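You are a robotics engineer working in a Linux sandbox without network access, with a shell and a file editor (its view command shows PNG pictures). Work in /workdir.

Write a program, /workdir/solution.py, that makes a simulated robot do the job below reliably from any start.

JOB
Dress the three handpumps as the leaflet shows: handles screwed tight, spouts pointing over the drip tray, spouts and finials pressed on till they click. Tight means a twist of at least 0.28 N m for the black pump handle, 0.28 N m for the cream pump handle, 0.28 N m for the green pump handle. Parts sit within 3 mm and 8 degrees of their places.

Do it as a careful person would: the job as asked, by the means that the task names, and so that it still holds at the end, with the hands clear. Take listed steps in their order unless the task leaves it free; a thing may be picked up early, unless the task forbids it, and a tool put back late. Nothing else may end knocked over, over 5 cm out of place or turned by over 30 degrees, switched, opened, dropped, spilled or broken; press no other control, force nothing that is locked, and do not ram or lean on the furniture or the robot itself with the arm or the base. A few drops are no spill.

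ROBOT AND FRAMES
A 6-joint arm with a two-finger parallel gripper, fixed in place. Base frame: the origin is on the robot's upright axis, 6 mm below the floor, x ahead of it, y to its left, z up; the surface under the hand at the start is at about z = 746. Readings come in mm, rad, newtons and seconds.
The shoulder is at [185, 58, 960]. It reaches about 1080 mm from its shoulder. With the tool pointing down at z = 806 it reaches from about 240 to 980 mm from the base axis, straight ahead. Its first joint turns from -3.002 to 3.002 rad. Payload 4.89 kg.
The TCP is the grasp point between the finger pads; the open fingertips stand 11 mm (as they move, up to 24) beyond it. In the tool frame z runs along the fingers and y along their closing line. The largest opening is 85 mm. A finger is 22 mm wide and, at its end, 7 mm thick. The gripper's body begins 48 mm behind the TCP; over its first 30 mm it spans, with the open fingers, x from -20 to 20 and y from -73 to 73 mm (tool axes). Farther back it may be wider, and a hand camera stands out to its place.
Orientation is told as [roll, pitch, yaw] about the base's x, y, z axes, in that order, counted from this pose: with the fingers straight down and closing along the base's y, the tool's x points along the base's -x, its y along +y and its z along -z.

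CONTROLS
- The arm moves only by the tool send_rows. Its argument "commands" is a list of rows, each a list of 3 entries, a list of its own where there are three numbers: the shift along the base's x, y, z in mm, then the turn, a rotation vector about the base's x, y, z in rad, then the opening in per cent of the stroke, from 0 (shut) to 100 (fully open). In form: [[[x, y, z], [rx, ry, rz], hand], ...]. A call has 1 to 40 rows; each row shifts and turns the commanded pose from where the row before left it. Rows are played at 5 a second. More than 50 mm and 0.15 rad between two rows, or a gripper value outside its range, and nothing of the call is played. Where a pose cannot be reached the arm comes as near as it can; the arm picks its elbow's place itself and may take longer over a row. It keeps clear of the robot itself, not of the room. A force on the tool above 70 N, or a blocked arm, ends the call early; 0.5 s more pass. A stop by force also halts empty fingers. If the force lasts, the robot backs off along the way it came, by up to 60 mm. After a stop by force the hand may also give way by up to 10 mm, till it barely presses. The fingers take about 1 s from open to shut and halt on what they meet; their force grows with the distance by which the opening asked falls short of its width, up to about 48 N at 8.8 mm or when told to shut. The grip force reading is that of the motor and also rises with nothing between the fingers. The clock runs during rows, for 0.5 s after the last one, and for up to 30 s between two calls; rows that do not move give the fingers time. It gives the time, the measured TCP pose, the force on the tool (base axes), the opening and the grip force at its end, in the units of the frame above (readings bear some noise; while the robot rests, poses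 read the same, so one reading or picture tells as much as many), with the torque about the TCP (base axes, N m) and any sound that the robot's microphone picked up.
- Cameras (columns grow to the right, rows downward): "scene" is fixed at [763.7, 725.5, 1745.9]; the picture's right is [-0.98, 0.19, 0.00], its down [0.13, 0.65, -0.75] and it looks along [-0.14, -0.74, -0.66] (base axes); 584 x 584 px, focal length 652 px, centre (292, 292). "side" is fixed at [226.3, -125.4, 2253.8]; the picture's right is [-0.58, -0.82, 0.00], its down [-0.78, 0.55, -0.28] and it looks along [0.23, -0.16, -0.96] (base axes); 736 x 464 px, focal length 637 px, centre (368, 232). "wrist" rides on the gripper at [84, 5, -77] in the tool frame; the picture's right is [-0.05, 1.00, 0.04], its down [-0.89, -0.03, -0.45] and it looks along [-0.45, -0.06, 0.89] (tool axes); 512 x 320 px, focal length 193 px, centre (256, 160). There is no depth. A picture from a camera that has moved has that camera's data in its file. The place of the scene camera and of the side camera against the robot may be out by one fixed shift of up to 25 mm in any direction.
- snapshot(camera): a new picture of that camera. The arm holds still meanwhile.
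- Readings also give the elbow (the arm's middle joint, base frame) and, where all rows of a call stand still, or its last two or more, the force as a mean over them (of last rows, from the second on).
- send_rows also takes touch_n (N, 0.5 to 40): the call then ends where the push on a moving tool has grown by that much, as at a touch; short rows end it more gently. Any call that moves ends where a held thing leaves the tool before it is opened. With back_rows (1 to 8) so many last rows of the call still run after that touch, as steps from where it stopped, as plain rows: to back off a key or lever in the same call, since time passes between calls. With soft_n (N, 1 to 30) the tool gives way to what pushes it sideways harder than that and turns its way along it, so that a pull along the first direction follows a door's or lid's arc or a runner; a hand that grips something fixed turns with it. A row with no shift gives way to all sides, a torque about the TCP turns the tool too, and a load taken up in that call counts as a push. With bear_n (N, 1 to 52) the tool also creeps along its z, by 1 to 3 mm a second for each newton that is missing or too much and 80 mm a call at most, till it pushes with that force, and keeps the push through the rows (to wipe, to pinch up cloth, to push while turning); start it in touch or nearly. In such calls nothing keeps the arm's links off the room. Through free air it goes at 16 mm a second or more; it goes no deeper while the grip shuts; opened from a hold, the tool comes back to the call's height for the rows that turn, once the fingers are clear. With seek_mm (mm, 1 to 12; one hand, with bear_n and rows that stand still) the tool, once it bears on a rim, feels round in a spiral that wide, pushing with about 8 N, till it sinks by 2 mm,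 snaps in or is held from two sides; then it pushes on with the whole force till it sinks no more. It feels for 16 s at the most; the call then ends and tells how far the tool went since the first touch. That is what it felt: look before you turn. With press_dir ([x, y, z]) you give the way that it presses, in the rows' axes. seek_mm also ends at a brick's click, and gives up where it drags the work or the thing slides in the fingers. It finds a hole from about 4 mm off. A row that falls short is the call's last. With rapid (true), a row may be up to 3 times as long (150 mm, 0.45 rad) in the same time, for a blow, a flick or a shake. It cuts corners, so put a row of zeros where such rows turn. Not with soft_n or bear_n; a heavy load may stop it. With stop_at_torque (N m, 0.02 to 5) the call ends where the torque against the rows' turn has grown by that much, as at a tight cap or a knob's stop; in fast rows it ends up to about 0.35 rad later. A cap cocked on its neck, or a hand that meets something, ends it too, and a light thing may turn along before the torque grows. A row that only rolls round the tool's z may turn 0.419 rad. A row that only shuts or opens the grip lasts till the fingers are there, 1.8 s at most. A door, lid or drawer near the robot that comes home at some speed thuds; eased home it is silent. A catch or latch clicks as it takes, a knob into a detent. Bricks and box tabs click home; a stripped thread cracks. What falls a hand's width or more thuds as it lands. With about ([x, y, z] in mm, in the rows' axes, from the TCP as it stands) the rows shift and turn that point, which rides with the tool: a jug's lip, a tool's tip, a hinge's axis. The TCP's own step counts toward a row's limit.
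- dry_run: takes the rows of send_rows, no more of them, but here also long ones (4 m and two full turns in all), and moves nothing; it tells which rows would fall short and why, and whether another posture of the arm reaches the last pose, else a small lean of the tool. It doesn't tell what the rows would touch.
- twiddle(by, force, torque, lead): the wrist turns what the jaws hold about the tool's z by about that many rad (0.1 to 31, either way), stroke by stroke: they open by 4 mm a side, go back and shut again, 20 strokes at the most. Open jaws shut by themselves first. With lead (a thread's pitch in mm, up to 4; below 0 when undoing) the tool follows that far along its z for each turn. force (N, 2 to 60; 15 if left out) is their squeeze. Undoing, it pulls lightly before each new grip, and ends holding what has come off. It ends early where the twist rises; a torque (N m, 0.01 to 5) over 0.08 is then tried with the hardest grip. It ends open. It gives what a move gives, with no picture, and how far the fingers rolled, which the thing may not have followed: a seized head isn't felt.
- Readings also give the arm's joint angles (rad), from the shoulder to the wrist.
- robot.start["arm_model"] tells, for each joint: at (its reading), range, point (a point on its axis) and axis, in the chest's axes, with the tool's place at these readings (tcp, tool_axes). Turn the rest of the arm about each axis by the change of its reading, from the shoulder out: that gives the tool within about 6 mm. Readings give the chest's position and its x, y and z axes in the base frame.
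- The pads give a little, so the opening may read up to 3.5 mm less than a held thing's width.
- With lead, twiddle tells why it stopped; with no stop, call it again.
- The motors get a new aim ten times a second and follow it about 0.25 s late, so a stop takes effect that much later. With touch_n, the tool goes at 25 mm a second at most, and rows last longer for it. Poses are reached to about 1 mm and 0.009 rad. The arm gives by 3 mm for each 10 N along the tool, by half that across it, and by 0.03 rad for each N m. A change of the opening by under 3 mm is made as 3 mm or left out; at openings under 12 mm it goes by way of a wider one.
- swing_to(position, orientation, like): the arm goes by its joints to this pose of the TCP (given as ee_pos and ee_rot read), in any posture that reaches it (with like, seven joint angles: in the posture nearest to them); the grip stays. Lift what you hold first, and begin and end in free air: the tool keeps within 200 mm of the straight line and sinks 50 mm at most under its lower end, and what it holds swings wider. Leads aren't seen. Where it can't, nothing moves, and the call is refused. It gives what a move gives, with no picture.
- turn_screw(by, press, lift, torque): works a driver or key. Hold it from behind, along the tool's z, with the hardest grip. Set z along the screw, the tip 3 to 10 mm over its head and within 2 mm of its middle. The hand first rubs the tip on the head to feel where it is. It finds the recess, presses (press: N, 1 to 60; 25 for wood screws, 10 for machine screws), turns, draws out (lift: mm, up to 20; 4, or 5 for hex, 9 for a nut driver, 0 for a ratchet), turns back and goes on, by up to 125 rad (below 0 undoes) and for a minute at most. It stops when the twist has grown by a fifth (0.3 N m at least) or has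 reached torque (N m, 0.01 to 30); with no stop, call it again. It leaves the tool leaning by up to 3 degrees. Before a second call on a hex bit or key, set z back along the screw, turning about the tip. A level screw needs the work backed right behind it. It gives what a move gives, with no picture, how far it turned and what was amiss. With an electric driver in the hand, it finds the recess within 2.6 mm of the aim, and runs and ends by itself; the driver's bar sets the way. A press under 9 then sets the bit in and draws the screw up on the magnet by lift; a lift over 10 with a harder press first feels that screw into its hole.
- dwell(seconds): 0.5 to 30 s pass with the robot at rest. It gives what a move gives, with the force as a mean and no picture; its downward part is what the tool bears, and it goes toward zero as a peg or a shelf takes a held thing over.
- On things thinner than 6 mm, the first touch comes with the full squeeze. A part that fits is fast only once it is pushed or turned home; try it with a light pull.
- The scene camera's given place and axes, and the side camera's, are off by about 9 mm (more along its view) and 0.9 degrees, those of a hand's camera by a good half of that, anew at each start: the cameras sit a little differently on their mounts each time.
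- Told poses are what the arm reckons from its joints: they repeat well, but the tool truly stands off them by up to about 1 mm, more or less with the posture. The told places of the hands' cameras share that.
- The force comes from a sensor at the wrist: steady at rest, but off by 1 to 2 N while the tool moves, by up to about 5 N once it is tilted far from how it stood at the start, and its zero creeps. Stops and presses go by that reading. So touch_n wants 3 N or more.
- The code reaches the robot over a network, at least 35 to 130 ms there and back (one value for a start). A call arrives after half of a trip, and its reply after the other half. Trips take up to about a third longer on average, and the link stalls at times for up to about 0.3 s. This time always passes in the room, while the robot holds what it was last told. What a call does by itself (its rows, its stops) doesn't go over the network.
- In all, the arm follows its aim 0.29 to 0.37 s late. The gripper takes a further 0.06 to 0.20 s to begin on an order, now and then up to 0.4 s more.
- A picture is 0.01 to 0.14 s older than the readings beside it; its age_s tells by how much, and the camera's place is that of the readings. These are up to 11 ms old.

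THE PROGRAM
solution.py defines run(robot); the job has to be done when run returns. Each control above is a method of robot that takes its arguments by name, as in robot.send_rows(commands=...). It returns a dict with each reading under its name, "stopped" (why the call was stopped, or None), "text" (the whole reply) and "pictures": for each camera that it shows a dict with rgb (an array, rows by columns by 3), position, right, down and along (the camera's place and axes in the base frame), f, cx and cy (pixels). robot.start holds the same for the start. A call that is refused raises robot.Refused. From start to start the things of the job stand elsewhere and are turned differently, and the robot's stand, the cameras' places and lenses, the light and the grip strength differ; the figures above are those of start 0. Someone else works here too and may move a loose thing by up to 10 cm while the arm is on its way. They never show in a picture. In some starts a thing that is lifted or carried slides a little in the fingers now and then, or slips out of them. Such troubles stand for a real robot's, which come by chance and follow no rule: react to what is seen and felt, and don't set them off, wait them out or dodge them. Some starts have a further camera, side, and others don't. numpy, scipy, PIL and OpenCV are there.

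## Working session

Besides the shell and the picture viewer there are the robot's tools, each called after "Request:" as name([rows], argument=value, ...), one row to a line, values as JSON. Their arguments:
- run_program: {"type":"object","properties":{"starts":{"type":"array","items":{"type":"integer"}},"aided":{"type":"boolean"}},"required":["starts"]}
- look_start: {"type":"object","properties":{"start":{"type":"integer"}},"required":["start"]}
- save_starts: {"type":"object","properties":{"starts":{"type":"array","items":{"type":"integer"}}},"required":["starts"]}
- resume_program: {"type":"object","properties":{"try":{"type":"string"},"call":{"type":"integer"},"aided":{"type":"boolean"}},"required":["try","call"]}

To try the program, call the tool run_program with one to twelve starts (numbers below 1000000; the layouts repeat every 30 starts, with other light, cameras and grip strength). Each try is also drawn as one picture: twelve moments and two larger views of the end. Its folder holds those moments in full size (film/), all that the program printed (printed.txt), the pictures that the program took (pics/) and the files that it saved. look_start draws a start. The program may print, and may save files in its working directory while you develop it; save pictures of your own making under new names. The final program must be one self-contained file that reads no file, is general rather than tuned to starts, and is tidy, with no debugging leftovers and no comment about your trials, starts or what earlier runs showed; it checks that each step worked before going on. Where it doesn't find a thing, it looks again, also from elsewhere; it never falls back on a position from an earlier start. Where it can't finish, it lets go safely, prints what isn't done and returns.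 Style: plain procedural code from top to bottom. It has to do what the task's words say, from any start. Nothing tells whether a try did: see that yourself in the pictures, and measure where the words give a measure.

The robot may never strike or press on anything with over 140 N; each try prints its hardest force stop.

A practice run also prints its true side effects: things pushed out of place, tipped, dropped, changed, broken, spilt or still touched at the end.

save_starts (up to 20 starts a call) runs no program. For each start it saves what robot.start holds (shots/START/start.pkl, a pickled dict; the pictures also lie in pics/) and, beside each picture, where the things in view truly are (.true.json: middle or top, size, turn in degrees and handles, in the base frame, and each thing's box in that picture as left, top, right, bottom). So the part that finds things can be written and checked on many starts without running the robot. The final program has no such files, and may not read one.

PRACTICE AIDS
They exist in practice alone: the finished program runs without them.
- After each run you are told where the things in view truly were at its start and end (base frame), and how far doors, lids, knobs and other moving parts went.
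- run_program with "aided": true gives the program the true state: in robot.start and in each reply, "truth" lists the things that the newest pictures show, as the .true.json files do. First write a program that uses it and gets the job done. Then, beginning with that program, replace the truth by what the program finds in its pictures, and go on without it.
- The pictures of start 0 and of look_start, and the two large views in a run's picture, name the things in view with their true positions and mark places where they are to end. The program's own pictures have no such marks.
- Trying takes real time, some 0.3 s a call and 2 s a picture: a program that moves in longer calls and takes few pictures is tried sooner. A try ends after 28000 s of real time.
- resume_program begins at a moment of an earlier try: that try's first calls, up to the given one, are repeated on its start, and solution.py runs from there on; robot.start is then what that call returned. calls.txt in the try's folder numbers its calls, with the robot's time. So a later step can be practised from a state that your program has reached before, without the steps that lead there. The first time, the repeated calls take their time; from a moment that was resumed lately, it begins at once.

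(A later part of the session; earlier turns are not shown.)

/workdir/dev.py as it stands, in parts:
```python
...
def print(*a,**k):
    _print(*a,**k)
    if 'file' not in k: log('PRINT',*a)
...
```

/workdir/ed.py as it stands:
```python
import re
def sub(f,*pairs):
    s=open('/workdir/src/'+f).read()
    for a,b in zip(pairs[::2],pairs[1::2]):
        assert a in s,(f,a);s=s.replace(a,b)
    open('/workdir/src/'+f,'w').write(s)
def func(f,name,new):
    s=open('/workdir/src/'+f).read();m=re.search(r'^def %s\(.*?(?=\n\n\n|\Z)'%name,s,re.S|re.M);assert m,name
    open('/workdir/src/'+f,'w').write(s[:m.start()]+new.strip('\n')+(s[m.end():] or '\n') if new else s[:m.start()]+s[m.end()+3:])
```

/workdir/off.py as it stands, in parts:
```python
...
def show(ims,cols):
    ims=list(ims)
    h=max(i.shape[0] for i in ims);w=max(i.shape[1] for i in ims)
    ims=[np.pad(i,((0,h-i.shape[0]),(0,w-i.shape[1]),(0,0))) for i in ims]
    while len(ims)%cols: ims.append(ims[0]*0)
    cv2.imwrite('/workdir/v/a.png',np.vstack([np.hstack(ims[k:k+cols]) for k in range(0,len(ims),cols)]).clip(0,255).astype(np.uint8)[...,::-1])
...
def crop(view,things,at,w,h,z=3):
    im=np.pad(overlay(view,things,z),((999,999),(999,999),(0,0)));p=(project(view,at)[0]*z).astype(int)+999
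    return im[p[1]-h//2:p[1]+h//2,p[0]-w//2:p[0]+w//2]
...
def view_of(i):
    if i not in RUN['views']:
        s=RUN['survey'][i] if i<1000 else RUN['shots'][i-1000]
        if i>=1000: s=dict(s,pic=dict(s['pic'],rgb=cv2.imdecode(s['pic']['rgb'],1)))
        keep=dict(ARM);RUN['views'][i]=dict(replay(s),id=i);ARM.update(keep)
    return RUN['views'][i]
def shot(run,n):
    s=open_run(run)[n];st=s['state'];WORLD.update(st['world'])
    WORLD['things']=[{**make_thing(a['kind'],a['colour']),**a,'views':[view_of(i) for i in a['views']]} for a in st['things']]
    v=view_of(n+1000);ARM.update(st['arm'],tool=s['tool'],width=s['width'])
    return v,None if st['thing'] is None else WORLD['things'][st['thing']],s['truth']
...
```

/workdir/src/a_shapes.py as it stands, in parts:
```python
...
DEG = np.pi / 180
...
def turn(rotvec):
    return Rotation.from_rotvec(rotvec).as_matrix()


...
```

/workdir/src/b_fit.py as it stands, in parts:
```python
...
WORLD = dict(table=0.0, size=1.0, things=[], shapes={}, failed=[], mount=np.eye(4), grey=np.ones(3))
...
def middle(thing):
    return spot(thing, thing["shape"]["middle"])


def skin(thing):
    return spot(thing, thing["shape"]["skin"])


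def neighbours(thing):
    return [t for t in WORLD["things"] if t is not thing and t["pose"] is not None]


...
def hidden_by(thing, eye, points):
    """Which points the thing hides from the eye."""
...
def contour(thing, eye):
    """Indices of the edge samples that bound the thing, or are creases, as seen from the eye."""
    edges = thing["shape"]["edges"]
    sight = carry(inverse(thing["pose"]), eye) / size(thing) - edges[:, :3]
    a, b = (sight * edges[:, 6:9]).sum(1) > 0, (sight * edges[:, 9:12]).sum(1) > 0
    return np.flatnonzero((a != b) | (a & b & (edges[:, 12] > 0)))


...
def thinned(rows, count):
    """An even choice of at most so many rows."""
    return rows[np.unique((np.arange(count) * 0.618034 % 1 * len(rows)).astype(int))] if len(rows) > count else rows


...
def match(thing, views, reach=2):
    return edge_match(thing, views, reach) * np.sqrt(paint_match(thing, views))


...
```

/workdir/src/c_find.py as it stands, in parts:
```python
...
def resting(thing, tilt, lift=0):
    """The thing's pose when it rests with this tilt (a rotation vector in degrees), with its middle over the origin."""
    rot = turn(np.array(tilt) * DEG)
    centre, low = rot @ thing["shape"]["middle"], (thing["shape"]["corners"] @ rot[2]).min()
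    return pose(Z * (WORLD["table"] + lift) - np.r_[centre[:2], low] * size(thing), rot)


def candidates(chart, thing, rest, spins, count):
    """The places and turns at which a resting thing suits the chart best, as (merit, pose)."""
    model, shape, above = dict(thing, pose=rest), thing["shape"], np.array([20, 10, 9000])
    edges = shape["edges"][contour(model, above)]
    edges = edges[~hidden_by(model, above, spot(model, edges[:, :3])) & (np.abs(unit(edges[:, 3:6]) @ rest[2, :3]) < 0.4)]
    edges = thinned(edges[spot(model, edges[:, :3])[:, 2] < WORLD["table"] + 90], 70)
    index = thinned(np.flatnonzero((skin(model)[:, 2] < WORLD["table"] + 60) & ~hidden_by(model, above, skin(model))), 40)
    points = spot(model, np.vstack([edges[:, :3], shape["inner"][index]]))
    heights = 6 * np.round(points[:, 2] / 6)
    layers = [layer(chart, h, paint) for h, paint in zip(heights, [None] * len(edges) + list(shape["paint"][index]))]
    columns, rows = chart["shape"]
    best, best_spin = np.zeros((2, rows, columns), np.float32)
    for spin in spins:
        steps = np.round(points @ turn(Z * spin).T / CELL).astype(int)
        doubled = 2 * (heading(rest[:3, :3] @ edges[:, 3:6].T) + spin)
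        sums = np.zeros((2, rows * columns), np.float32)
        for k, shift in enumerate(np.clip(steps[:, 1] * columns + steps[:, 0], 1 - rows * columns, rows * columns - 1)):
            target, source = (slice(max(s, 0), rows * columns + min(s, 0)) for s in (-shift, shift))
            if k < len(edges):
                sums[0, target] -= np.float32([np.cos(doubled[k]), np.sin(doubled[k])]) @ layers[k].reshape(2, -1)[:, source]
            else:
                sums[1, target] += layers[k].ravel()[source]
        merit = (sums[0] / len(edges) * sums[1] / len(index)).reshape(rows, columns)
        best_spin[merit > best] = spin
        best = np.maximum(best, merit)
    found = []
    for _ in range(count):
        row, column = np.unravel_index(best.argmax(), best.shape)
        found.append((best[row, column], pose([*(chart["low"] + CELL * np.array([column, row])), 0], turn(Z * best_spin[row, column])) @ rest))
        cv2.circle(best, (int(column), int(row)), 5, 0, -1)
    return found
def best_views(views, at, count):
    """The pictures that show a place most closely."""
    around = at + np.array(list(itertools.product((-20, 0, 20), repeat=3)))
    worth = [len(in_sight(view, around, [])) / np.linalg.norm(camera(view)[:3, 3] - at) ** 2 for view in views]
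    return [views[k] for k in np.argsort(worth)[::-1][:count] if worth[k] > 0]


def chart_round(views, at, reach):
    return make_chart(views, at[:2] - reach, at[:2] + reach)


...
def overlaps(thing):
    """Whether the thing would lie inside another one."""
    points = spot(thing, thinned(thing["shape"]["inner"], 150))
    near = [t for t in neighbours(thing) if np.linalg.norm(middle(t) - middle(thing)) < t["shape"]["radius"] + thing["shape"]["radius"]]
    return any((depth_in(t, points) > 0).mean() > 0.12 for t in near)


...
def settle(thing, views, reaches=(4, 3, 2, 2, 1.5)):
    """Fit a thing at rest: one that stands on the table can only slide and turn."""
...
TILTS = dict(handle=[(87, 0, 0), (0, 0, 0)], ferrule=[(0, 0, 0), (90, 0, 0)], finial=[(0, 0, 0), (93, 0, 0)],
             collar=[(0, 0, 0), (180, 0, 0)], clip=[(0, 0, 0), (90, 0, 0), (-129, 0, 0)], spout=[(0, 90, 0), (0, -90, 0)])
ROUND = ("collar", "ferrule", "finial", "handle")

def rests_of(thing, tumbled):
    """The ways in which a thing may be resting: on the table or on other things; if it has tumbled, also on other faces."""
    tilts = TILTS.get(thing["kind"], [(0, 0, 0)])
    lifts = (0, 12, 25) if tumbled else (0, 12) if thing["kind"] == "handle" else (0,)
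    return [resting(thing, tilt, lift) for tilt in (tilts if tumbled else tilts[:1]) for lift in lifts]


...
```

```bash
cd /workdir && python3 - <<'E'
from ed import *
sub('c_find.py','merit = (sums[0] / len(edges) * sums[1] / len(index))','merit = (sums[0] * sums[1] / max(len(edges) * len(index), 1))',
'collar=[(0, 0, 0), (180, 0, 0)]','collar=[(0, 0, 0), (90, 0, 0), (180, 0, 0)]',
'''[:, 2] < WORLD["table"] + 90], 70)''','''[:, 2] < low + 90], 70)''','''[:, 2] < WORLD["table"] + 60) & ~hidden_by''','''[:, 2] < low + 60) & ~hidden_by''',
'''    edges = shape["edges"][contour(model, above)]
''','''    edges, low = shape["edges"][contour(model, above)], skin(model)[:, 2].min()
''')
func('c_find.py','rests_of','''
def rests_of(thing, disorder):
    """How a thing may rest, on the table or on other things: as usual (0), also on other faces (1), or aslant (2)."""
    tilts = TILTS.get(thing["kind"], [(0, 0, 0)])
    if disorder == 0:
        return [resting(thing, tilts[0], lift) for lift in ((0, 12) if thing["kind"] == "handle" else (0,))]
    if disorder == 2:
        counts = {a: 1 if thing["kind"] in ROUND else round(14 * np.sin(a * DEG)) for a in range(20, 170 if thing["kind"] in TILTS else 30, 20)}
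        tilts = [a * turn(Z * 2 * np.pi * k / count) @ X for a, count in counts.items() for k in range(count)]
    rests = [resting(thing, tilt, lift) for tilt in tilts for lift in ((0, 12, 26) if disorder == 1 else (2, 18))]
    return [rest for rest in rests if middle(dict(thing, pose=rest))[2] < WORLD["table"] + 90]
''')
func('c_find.py','search','''
def exposure(thing):
    """The share of a thing that no other thing hides from above."""
    points = thinned(skin(thing), 100)
    return 1 - np.any([hidden_by(other, points[0] + 9000 * Z, points) for other in neighbours(thing)], axis=0).mean()


def search(things, chart, least, disorder=0, hints=()):
    """Give each of these things the best free place, among those that the chart offers and the hinted ones."""
    things = [thing for thing in things if thing["pose"] is None]
    guesses = [dict(hint, prior=1.25) for hint in hints if any(hint["shape"] is thing["shape"] for thing in things)]
    for thing in {id(t["shape"]): t for t in things}.values():
        for k, rest in enumerate(rests_of(thing, disorder)):
            step = 7 if thing["kind"] in ROUND and abs(rest[2, 2]) > 0.99 else min(6 / thing["shape"]["radius"], 0.3)
            places = candidates(chart, thing, rest, np.arange(0, 2 * np.pi, step), 60)
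            free = (guess for guess in (dict(thing, pose=at) for merit, at in places if merit > 0.02) if not overlaps(guess))
            for guess in itertools.islice(free, len(things) + (4, 4, 1)[disorder]):
                guesses.append(dict(guess, prior=min(0.3 + exposure(guess), 0.85 if k or disorder == 2 else 1)))
    for guess in guesses:
        views = best_views(chart["views"], middle(guess), 5)
        settle(guess, views, (8, 7, 6, 5) * (disorder == 2) + (4, 3, 2, 2, 1.5))
        guess["score"] = match(guess, views) * guess["prior"]
    for guess in sorted(guesses, key=lambda guess: -guess["score"]):
        wanting = [t for t in things if t["pose"] is None and t["shape"] is guess["shape"]]
        if wanting and guess["score"] > least and not overlaps(guess):
            wanting[0].update(pose=guess["pose"], views=guess["views"], score=guess["score"])
    return guesses
''')
E
cat > t7.py <<'E'
from off import *
v,t,T=shot('020_start0',127);V=[view_of(1000+n) for n in (123,125,127)]
t=[q for q in WORLD['things'] if q.get('doubted')][0];at=middle(t);t['pose']=None;ch=chart_round(V,at,240);ims=[]
for d in (1,2):
    t0=time.time();G=search([t],ch,9,d);G.sort(key=lambda g:-g['score']);print(d,len(G),time.time()-t0,[(round(g['score'],2),middle(g).round().tolist()) for g in G[:8]])
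for g in G[:2]: ims+=[crop(v,[g],middle(g),400,400,3) for v in V]
show(ims,3)
E
export OMP_NUM_THREADS=1 OPENBLAS_NUM_THREADS=1; python3 t7.py | sed 's/np.float64//g'
```

```text
1 30 1.4314613342285156 [((0.25), [183.0, -658.0, 758.0]), ((0.22), [308.0, -752.0, 760.0]), ((0.22), [221.0, -687.0, 758.0]), ((0.22), [166.0, -645.0, 758.0]), ((0.21), [177.0, -653.0, 759.0]), ((0.21), [182.0, -657.0, 758.0]), ((0.21), [213.0, -680.0, 758.0]), ((0.21), [244.0, -632.0, 756.0])]
2 298 22.27146816253662 [((0.4), [296.0, -728.0, 797.0]), ((0.4), [296.0, -728.0, 797.0]), ((0.4), [295.0, -728.0, 798.0]), ((0.4), [296.0, -728.0, 797.0]), ((0.31), [289.0, -724.0, 797.0]), ((0.27), [280.0, -744.0, 801.0]), ((0.26), [268.0, -706.0, 795.0]), ((0.25), [266.0, -705.0, 792.0])]
```

View /workdir/v/a.png

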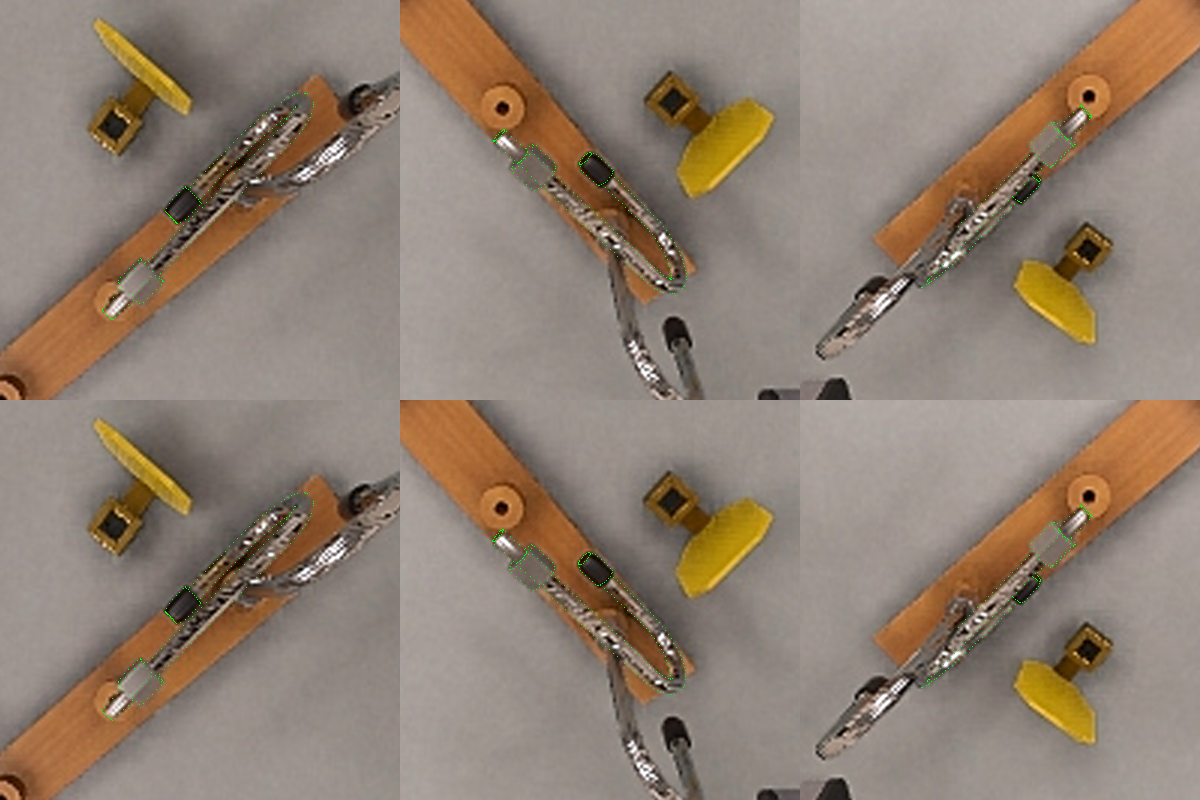

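```bash
cd /workdir && ls && wc -l src/*.py dev.py
```

```text
ba.py
bak
dev.py
e1.py
e2.py
e3.py
e4.py
e5.py
e6.py
e7.py
ed.py
lg.py
lib.py
m0.py
meas.pkl
meas.py
mk.sh
off.py
ortho0.py
pics
runs
sheet.py
shots
sl.py
solution.py
src
start0
sv.py
t.py
t1.py
t2.py
t3.py
t4.py
t5.py
t6.py
t7.py
t8.py
tile.py
v
x_exp_old.py
xlib.py
  182 src/a_shapes.py
  244 src/b_fit.py
  228 src/c_find.py
  175 src/d_arm.py
   75 src/e_travel.py
  110 src/f_survey.py
  226 src/g_plan.py
  282 src/h_work.py
   78 dev.py
 1600 total
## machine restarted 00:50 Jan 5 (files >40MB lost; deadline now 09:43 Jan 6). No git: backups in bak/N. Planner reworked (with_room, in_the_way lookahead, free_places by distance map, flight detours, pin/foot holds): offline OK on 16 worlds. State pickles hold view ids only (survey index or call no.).
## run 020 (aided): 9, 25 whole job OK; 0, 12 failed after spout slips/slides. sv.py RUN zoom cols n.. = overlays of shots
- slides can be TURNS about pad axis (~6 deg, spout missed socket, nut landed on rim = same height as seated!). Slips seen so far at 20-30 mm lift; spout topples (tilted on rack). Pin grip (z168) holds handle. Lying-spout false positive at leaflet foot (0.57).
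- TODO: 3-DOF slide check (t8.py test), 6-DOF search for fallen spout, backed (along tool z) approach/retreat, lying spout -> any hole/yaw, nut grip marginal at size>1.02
```

```bash
cd /workdir && cat src/a_shapes.py src/b_fit.py
```

```text
"""Dress the three handpumps as the leaflet shows.

Every thing is a set of convex solids whose outline is fitted to the hand camera's pictures.
Grips and paths are chosen against these models. Lengths are in mm, poses are 4 x 4 matrices.
"""
import itertools

import cv2
import numpy as np
from scipy.spatial import ConvexHull, cKDTree
from scipy.spatial.transform import Rotation

X, Y, Z = np.eye(3)
DEG = np.pi / 180
PUMPS = (-110, 0, 110)
PEGS = (-95, 0, 95)


# ---------------------------------------------------------------- poses

def unit(v):
    return v / (np.linalg.norm(v, axis=-1, keepdims=True) + 1e-12)


def turn(rotvec):
    return Rotation.from_rotvec(rotvec).as_matrix()


def turn_between(a, b):
    """The rotation vector that takes pose a to pose b."""
    return Rotation.from_matrix(b[:3, :3] @ a[:3, :3].T).as_rotvec()


def pose(at=(0, 0, 0), rot=np.eye(3)):
    out = np.eye(4)
    out[:3, :3], out[:3, 3] = rot, at
    return out


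def inverse(p):
    return pose(-p[:3, 3] @ p[:3, :3], p[:3, :3].T)


def carry(p, points):
    return np.asarray(points, float) @ p[:3, :3].T + p[:3, 3]


def shifted(p, by):
    return pose(p[:3, 3] + by, p[:3, :3])


def turned(p, rotvec, about):
    rot = turn(rotvec)
    return pose(about - rot @ about, rot) @ p


def rolled(p, angle):
    return p @ pose(rot=turn(Z * angle))


def at_height(p, height):
    return shifted(p, Z * (height - p[2, 3]))


def distance(a, b):
    return np.linalg.norm(a[:3, 3] - b[:3, 3])


def heading(v):
    return np.arctan2(v[1], v[0])


def wrap(angle):
    return (angle + np.pi) % (2 * np.pi) - np.pi


# ---------------------------------------------------------------- shapes

def box(colour, xs, ys, zs):
    return colour, np.array(list(itertools.product(xs, ys, zs)), float), True


def lathe(colour, profile, x=0, y=0, creased=True):
    """A round solid from (radius, height) pairs."""
    a = np.arange(24) * np.pi / 12
    return colour, np.vstack([np.c_[x + r * np.cos(a), y + r * np.sin(a), z + 0 * a] for r, z in profile]), creased


def tube(colour, radius, path):
    """Solids along a path in the y-z plane, given as (y, z, bend) points."""
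    a = np.arange(12) * np.pi / 6
    rings = [np.c_[np.cos(a), np.sin(a) * np.cos(b), -np.sin(a) * np.sin(b)] * radius + [0, y, z] for y, z, b in path]
    return [(colour, np.vstack(pair), False) for pair in zip(rings, rings[1:])]


def walls(colour, x, y, thick, zs, y0=0):
    return ([box(colour, (-x, x), (y0 + k * y, y0 + k * (y - thick)), zs) for k in (-1, 1)]
            + [box(colour, (k * x, k * (x - thick)), (y0 - y, y0 + y), zs) for k in (-1, 1)])


def solids_of(kind, colour):
    """The solids of a thing at its nominal size, standing on z = 0."""
    if kind == "plinth":
        out = [box("varnish", (-167.7, 167.7), (-38.3, 75.3), (0.7, 27)), box("varnish", (-156, 156), (85, 156.5), (0, 4))]
        out += walls("varnish", 156.7, 36, 5.5, (0, 14), 120.8)
        for x in PUMPS:
            out += [lathe("brass", [(17.8, 28), (17.9, 71.5), (16, 73.3)], x), box("steel", (x - 6.5, x + 6.5), (-6.5, 6.5), (72.5, 89)),
                    lathe("steel", [(4.9, 89), (4.9, 133)], x), lathe("brass", [(11.8, 28), (12, 48)], x, 55),
                    lathe("hole", [(5, 47.9), (5, 48.1)], x, 55)]
        return out + [box("brass", (k * 167, k * 191), (-11.7, 11.7), (0, 3)) for k in (-1, 1)]
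    if kind == "spout rack":
        return [box("wood", (-136.5, 187.5), (-25, 25), (0, 12))] + [lathe("wood", [(13, 12), (13, 32)], x) for x in PUMPS]
    if kind == "peg board":
        return ([box("wood", (-135, 135), (-25, 25), (0, 12)), box("wood", (-20, 20), (-35.5, 35.5), (0, 12))]
                + [lathe("wood", [(4.2, 12), (4, 30)], x) for x in PEGS])
    if kind == "leaflet":
        sheet = [(x, y + d, z) for x in (-233.5, 233.5) for y, z in ((0, 0), (166, 289)) for d in (0, 2)]
        return [("paper", np.array(sheet, float), True)]
    if kind == "tray":
        return [box("steel", (-149, 149), (-28, 28), (0, 2))] + walls("steel", 150, 29, 2, (0, 21.7))
    if kind == "grid":
        return [box("black", (-144, 144), (-24, 24), (0, 15))] + [lathe("black", [(5.5, 15), (6.5, 29.5)], x) for x in (-55, 55)]
    if kind == "spout":
        arch = [(32 - 32 * np.cos(b), 131 + 32 * np.sin(b), b) for b in np.linspace(0, np.pi, 11)]
        nut = np.array([(10 * np.sin(a), 10 * np.cos(a), z) for a in np.arange(6) * np.pi / 3 for z in (18, 36)])
        return (tube("steel", 5, [(0, 36, 0)] + arch + [(64, 85, np.pi)])
                + [lathe("steel", [(4.5, 0), (4.5, 18)]), ("steel", nut, True), lathe("black", [(5.5, 65), (7.5, 69), (7.5, 85)], 0, 64)])
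    if kind == "collar":
        return [lathe("brass", [(27, 0), (27, 9)]), lathe("brass", [(27, 9), (22.5, 16)]), lathe("hole", [(18.7, 15.9), (18.7, 16.1)])]
    if kind == "ferrule":
        return [lathe("brass", [(12.8, 0), (12.8, 27.7)]), lathe("hole", [(5.4, 27.8), (5.4, 28)])]
    if kind == "finial":
        return [lathe("brass", [(12.3, 0), (12.3, 12), (11.6, 17), (9.5, 22.5), (6, 27), (2, 29)])]
    if kind == "clip":
        edge = [(16, 0), (33, 20), (33, 62), (20, 74)]
        plate = np.array([(k * x, y, z) for x, z in edge for k in (-1, 1) for y in (-37.3, -33.7)], float)
        return [(colour, plate, True), box("brass", (-12.7, 12.7), (-12.7, 12.7), (0, 16)),
                box("hole", (-7.2, 7.2), (-7.2, 7.2), (15.9, 16.1)), box("brass", (-8, 8), (-34, -12.7), (0, 3.5))]
    return [lathe("brass", [(12.8, 0), (12.8, 22)]), lathe(colour, [(12, 22), (12.6, 50)], creased=False),
            lathe(colour, [(12.6, 50), (15.2, 78)], creased=False), lathe("brass", [(15.5, 78), (15.7, 80)]),
            lathe(colour, [(15.4, 80), (17.9, 106), (19, 126), (17, 139), (11.5, 153.5)]), lathe("brass", [(19.2, 124), (19.2, 126)]),
            lathe("brass", [(4.3, 153.5), (4.3, 164.5)]), lathe("hole", [(5.3, -0.1), (5.3, 0.1)])]


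def edge_samples(corners, hull, creased, step):
    """Rows of (point, direction, the normals of both faces, is a crease) along a solid's edges."""
    face, k = np.nonzero(hull.neighbors > np.arange(len(hull.neighbors))[:, None])
    n1, n2 = hull.equations[face, :3], hull.equations[hull.neighbors[face, k], :3]
    a, b = corners[hull.simplices[face, (k + 1) % 3]], corners[hull.simplices[face, (k + 2) % 3]]
    flat, length = (n1 * n2).sum(1), np.linalg.norm(b - a, axis=1)
    count = np.maximum(1, np.round(length / step)).astype(int) * ((flat < 0.9999) & (length > 0.6) & (creased | (flat > 0.7)))
    i = np.repeat(np.arange(len(count)), count)
    t = (np.arange(len(i)) - (np.cumsum(count) - count)[i] + 0.5) / count[i]
    return np.c_[a[i] + (b - a)[i] * t[:, None], (b - a)[i] / count[i, None], n1[i], n2[i], flat[i] < 0.7]


def skin_samples(corners, hull, step):
    """Points on a solid's surface, about a step apart."""
    points = []
    for a, b, c in corners[hull.simplices]:
        n = int(max(np.linalg.norm(b - a), np.linalg.norm(c - a), np.linalg.norm(c - b)) / step * 1.5) + 1
        u, v = np.nonzero(np.add.outer(np.arange(n + 1), np.arange(n + 1)) <= n)
        points.append(a + np.outer(u / n, b - a) + np.outer(v / n, c - a))
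    points = np.vstack([corners] + points)
    return points[np.unique(np.floor(points / step).astype(int) @ [1, 1000, 1000000], return_index=True)[1]]


def make_shape(kind, colour):
    solids = solids_of(kind, colour)
    hulls = [ConvexHull(corners) for _, corners, _ in solids]
    corners = np.vstack([s[1] for s in solids])
    centre = (corners.min(0) + corners.max(0)) / 2
    radius = np.linalg.norm(corners - centre, axis=1).max()
    planes = [np.unique(h.equations.round(5), axis=0) for h in hulls]
    edges = [edge_samples(s[1], h, s[2], 2 + radius / 60) for s, h in zip(solids, hulls)]
    skin = [skin_samples(s[1], h, 2.5 + radius / 80) for s, h in zip(solids, hulls)]
    for i, k in itertools.combinations(range(len(solids)), 2):
        skin[i] = skin[i][(skin[i] @ planes[k][:, :3].T + planes[k][:, 3]).max(1) > 0.15]
    return dict(corners=corners, middle=centre, radius=radius, edges=np.vstack(edges), skin=np.vstack(skin),
                paint=np.repeat([s[0] for s in solids], [len(points) for points in skin]),
                inner=np.vstack([points + 2 * unit(s[1].mean(0) - points) for s, points in zip(solids, skin)]),
                planes=np.vstack(planes).astype(np.float32), first=np.cumsum([0] + [len(p) for p in planes[:-1]]))


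# ---------------------------------------------------------------- fitting outlines to pictures

WORLD = dict(table=0.0, size=1.0, things=[], shapes={}, failed=[], mount=np.eye(4), grey=np.ones(3))

# The logarithms of red over green, of green over blue and of the brightness; then how widely each of them varies.
PAINTS = dict(brass=(0.25, 0.85, 4.5, 0.14, 0.4, 0.9), wood=(0.42, 0.6, 4.8, 0.13, 0.25, 0.5),
              varnish=(0.45, 0.15, 4.1, 0.25, 0.2, 0.5), steel=(0, 0, 5.0, 0.08, 0.1, 0.7), paper=(0, 0, 5.45, 0.08, 0.1, 0.2),
              black=(0, 0, 3.8, 0.1, 0.12, 0.55), cream=(0.02, 0.1, 5.3, 0.06, 0.08, 0.3), green=(-0.7, 0.45, 4.2, 0.35, 0.3, 0.7),
              red=(1.0, 0, 4.2, 0.35, 0.3, 0.7), blue=(-0.4, -0.6, 4.2, 0.3, 0.3, 0.7), yellow=(0.15, 1.1, 4.7, 0.15, 0.4, 0.6))


def make_thing(kind, colour=None, at=None):
    if (kind, colour) not in WORLD["shapes"]:
        WORLD["shapes"][kind, colour] = make_shape(kind, colour)
    return dict(kind=kind, colour=colour, shape=WORLD["shapes"][kind, colour], pose=at, views=[])


def name(thing):
    return " ".join(filter(None, (thing["colour"], thing["kind"])))


def size(thing):
    """All things but the leaflet are larger or smaller by one common factor."""
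    return thing.get("size", WORLD["size"])


def spot(thing, points):
    """Points of a thing's nominal shape in the base frame."""
    return carry(thing["pose"], np.asarray(points) * size(thing))


def middle(thing):
    return spot(thing, thing["shape"]["middle"])


def skin(thing):
    return spot(thing, thing["shape"]["skin"])


def neighbours(thing):
    return [t for t in WORLD["things"] if t is not thing and t["pose"] is not None]


def depth_in(thing, points):
    """How deep the points lie in a thing; below zero outside it."""
    shape = thing["shape"]
    local = carry(inverse(thing["pose"]), points) / size(thing)
    return -np.maximum.reduceat(shape["planes"][:, :3] @ local.T + shape["planes"][:, 3:], shape["first"]).min(0)


def camera(view):
    return view["told"] @ WORLD["mount"]


def project(view, points):
    """Pixels and depths of points."""
    local = carry(inverse(camera(view)), points)
    return local[..., :2] * (view["f"] / np.maximum(local[..., 2:], 1.0)) + view["centre"], local[..., 2]


def sample(image, pixels):
    """Values of an image at a grid of pixels; zero outside."""
    return cv2.remap(image, np.clip(pixels, -9, 9999).astype(np.float32), None, cv2.INTER_LINEAR)


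def gradients(rgb):
    """Slopes of brightness and of two hues, relative to the light there."""
    mixed = rgb @ np.array([[0.3, 0.9, -0.55], [0.55, 0, 1.1], [0.15, -0.9, -0.55]], np.float32)
    mixed = cv2.GaussianBlur(mixed, (0, 0), 0.6)
    light = 8 * (cv2.blur(mixed[..., 0], (19, 19))[..., None] + 30)
    return cv2.Sobel(mixed, -1, 1, 0) / light, cv2.Sobel(mixed, -1, 0, 1) / light


def make_view(picture):
    axes = Rotation.from_matrix(np.stack([picture["right"], picture["down"], picture["along"]], 1)).as_matrix()
    rgb = np.asarray(picture["rgb"], np.float32)
    return dict(rgb=rgb, slopes=gradients(rgb), told=pose(picture["position"], axes), f=picture["f"],
                centre=np.array([picture["cx"], picture["cy"]]) - 0.5,
                free=np.pad(np.ones(np.array(rgb.shape[:2]) - 8, np.float32), 4))


def likeness(rgb, paint):
    """How well colours suit a paint, from 0 to 1."""
    if paint == "hole":
        return 1 - likeness(rgb, "brass")
    tones = np.log(rgb / WORLD["grey"] + 8) @ np.array([[1, 0, 1 / 3], [-1, 1, 1 / 3], [0, -1, 1 / 3]])
    off = (((tones - PAINTS[paint][:3]) / PAINTS[paint][3:]) ** 2).sum(-1)
    return (1 / (1 + (off / 4) ** 3)).astype(np.float32)


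def hidden_by(thing, eye, points):
    """Which points the thing hides from the eye."""
    back, shape = inverse(thing["pose"]), thing["shape"]
    eye, points = carry(back, eye) / size(thing), carry(back, points) / size(thing)
    normals = shape["planes"][:, :3]
    rate = normals @ (points - eye).T.astype(np.float32) + np.float32(1e-6)
    t = -(normals @ eye + shape["planes"][:, 3] + 0.3).astype(np.float32)[:, None] / rate
    enter = np.maximum.reduceat(np.where(rate < 0, t, 0), shape["first"])
    leave = np.minimum.reduceat(np.where(rate > 0, t, 1), shape["first"])
    return (np.maximum(enter, 0) < np.minimum(leave, 1)).any(0)


def in_sight(view, points, things):
    """Indices of the points that a picture shows, with these things in the way."""
    eye = camera(view)[:3, 3]
    pixels, depth = project(view, points)
    index = np.flatnonzero((sample(view["free"], pixels[None])[0] > 0.99) & (depth > 10))
    rays = unit(points - eye)
    for thing in things:
        to = middle(thing) - eye
        near = index[to @ to - (rays[index] @ to) ** 2 < (thing["shape"]["radius"] * size(thing)) ** 2]
        if len(near):
            index = np.setdiff1d(index, near[hidden_by(thing, eye, points[near])], assume_unique=True)
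    return index


def contour(thing, eye):
    """Indices of the edge samples that bound the thing, or are creases, as seen from the eye."""
    edges = thing["shape"]["edges"]
    sight = carry(inverse(thing["pose"]), eye) / size(thing) - edges[:, :3]
    a, b = (sight * edges[:, 6:9]).sum(1) > 0, (sight * edges[:, 9:12]).sum(1) > 0
    return np.flatnonzero((a != b) | (a & b & (edges[:, 12] > 0)))


def outline(thing, view, others):
    """Indices of the thing's edge samples that a picture should show."""
    index = contour(thing, camera(view)[:3, 3])
    return index[in_sight(view, spot(thing, thing["shape"]["edges"][index, :3]), [thing] + others)]


def edge_offsets(thing, view, index, reach):
    """For outline samples: the points, how their pixels move with them, the way to the nearest edge, its clarity, their weight.

    Close to the camera a millimetre counts as one pixel, as the shapes are no truer than that.
    """
    edges = thing["shape"]["edges"][index]
    points = spot(thing, edges[:, :3])
    pixels, depth = project(view, points)
    zoom = np.clip(view["f"] / depth, 1, 3)[:, None]
    along = project(view, spot(thing, edges[:, :3] + edges[:, 3:6]))[0] - pixels
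    normal = unit(along)[:, ::-1] * [1, -1]
    steps = np.arange(-int(2 * reach) - 2, int(2 * reach) + 3) / 2
    gx, gy = (sample(image, pixels[:, None] + steps[:, None] * (normal * zoom)[:, None]) for image in view["slopes"])
    nx, ny = normal[:, 0, None, None].astype(np.float32), normal[:, 1, None, None].astype(np.float32)
    across = np.linalg.norm(gx * nx + gy * ny, axis=2)
    clear = np.maximum(across - np.linalg.norm(gx * ny - gy * nx, axis=2), 0)
    peak = (across[:, 1:-1] >= across[:, :-2]) & (across[:, 1:-1] > across[:, 2:])
    merit = peak * np.sqrt(clear[:, 1:-1]) * np.exp(-(steps[1:-1] / reach) ** 2)
    rows, best = np.arange(len(index)), merit.argmax(1) + 1
    low, top, high = across[rows, best - 1], across[rows, best], across[rows, best + 1]
    offset = steps[best] + np.clip(0.25 * (high - low) / np.maximum(2 * top - low - high, 1e-6), -0.3, 0.3)
    clarity = clear[rows, best] ** 2 * peak[rows, best - 1]
    slant = -(normal * (pixels - view["centre"])).sum(1)
    slope = (np.c_[normal * view["f"], slant] / depth[:, None] / zoom) @ camera(view)[:3, :3].T
    return points, slope, offset, clarity / (clarity + 0.04 ** 2), np.minimum(np.linalg.norm(along / zoom ** 2, axis=1), 3)


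def robust_step(jacobian, offset, weight, scale, sigma, so_far):
    """A least-squares step that discounts outliers and stays within about sigma of where the fit began."""
    step = np.zeros(len(sigma))
    for _ in range(4):
        w = weight / (1 + ((offset - jacobian @ step) / scale) ** 2)
        step = np.linalg.solve(jacobian.T @ (jacobian * w[:, None]) + np.diag(sigma ** -2),
                               jacobian.T @ (w * offset) - so_far / sigma ** 2)
    return step


def fit(thing, views, slack, reaches=(5, 4, 3, 2, 1.5), frame=None):
    """Move a thing till its outline lies on the pictures' edges. Slack is (mm, mm, mm, deg, deg, deg) in the frame's axes."""
    frame = pose(middle(thing)) if frame is None else frame
    axes, centre, begin = frame[:3, :3], frame[:3, 3], thing["pose"]
    sigma, moved = np.maximum(slack, 1e-3) * [1, 1, 1, DEG, DEG, DEG], np.zeros(6)
    for n, reach in enumerate(reaches):
        if n % 3 == 0:
            shown = [(view, outline(thing, view, neighbours(thing))) for view in views]
        found = [edge_offsets(thing, view, index, reach) for view, index in shown if len(index) > 4]
        if not found:
            return
        points, slope, offset, clarity, length = (np.concatenate(a) for a in zip(*found))
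        jacobian = np.c_[slope @ axes, np.cross(points - centre - axes @ moved[:3], slope) @ axes]
        moved += robust_step(jacobian, offset, clarity * length / reach, reach / 3, sigma, moved)
        thing["pose"] = shifted(turned(begin, axes @ moved[3:], centre), axes @ moved[:3])


def calibrate(things, views, reaches):
    """Fit the camera's seat on the hand, the table's height, the common size and the places of standing things together."""
    sigma = np.array([4, 4, 4, 0.008, 0.008, 0.008, 10, 0.05] + [10, 10, 0.1] * len(things))
    for reach in reaches:
        rows = []
        for (k, thing), view in itertools.product(enumerate(things), views):
            index, eye = outline(thing, view, neighbours(thing)), camera(view)
            if len(index) > 4:
                points, slope, offset, clarity, length = edge_offsets(thing, view, index, reach)
                arm, own = points - thing["pose"][:3, 3], np.zeros((len(index), 3 * len(things)))
                own[:, 3 * k:3 * k + 3] = np.c_[slope[:, :2], np.cross(arm, slope)[:, 2]]
                rows.append(np.c_[offset, clarity * length / reach, -slope @ eye[:3, :3], np.cross(slope, points - eye[:3, 3]) @ eye[:3, :3],
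                                  slope[:, 2], (slope * arm).sum(1), own])
        rows = np.vstack(rows)
        so_far = np.r_[WORLD["mount"][:3, 3], turn_between(pose(), WORLD["mount"]), np.zeros(len(sigma) - 6)]
        step = robust_step(rows[:, 2:], rows[:, 0], rows[:, 1] / 50, reach / 3, sigma, so_far)
        WORLD.update(mount=WORLD["mount"] @ pose(step[:3], turn(step[3:6])), table=WORLD["table"] + step[6], size=WORLD["size"] * (1 + step[7]))
        for thing, (dx, dy, spin) in zip(things, step[8:].reshape(-1, 3)):
            thing["pose"] = shifted(turned(thing["pose"], Z * spin, thing["pose"][:3, 3]), [dx, dy, step[6]])


def thinned(rows, count):
    """An even choice of at most so many rows."""
    return rows[np.unique((np.arange(count) * 0.618034 % 1 * len(rows)).astype(int))] if len(rows) > count else rows


def edge_match(thing, views, reach=2, unseen=0.0):
    """The share of the thing's outline that lies on an edge; it tends to the last argument where little of it is in sight."""
    good = total = 0.0
    for view in views:
        index = outline(thing, view, neighbours(thing))
        if len(index) > 4:
            _, _, offset, clarity, length = edge_offsets(thing, view, index, reach)
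            good += (length * clarity * np.exp(-(offset / (0.6 * reach)) ** 2)).sum()
            total += length.sum()
    return (good + 25 * unseen) / (total + 25)


def paint_match(thing, views, unseen=0.0):
    """The share of the thing's surface that has the right colour."""
    shape, good, total = thing["shape"], 0.0, 0
    chosen = thinned(np.arange(len(shape["skin"])), 200)
    for view in views:
        index = chosen[in_sight(view, spot(thing, shape["skin"][chosen]), [thing] + neighbours(thing))]
        for paint in set(shape["paint"][index]):
            points = spot(thing, shape["inner"][index[shape["paint"][index] == paint]])
            good += likeness(sample(view["rgb"], project(view, points)[0][None]), paint).sum()
        total += len(index)
    return (good + 5 * unseen) / (total + 5)


def match(thing, views, reach=2):
    return edge_match(thing, views, reach) * np.sqrt(paint_match(thing, views))


def support(thing, views):
    """How well pictures bear out a place that the thing is believed to have. What they do not show does not speak against it."""
    return edge_match(thing, views, 3, 0.6) * (0.6 + 0.4 * paint_match(thing, views, 0.6))
```

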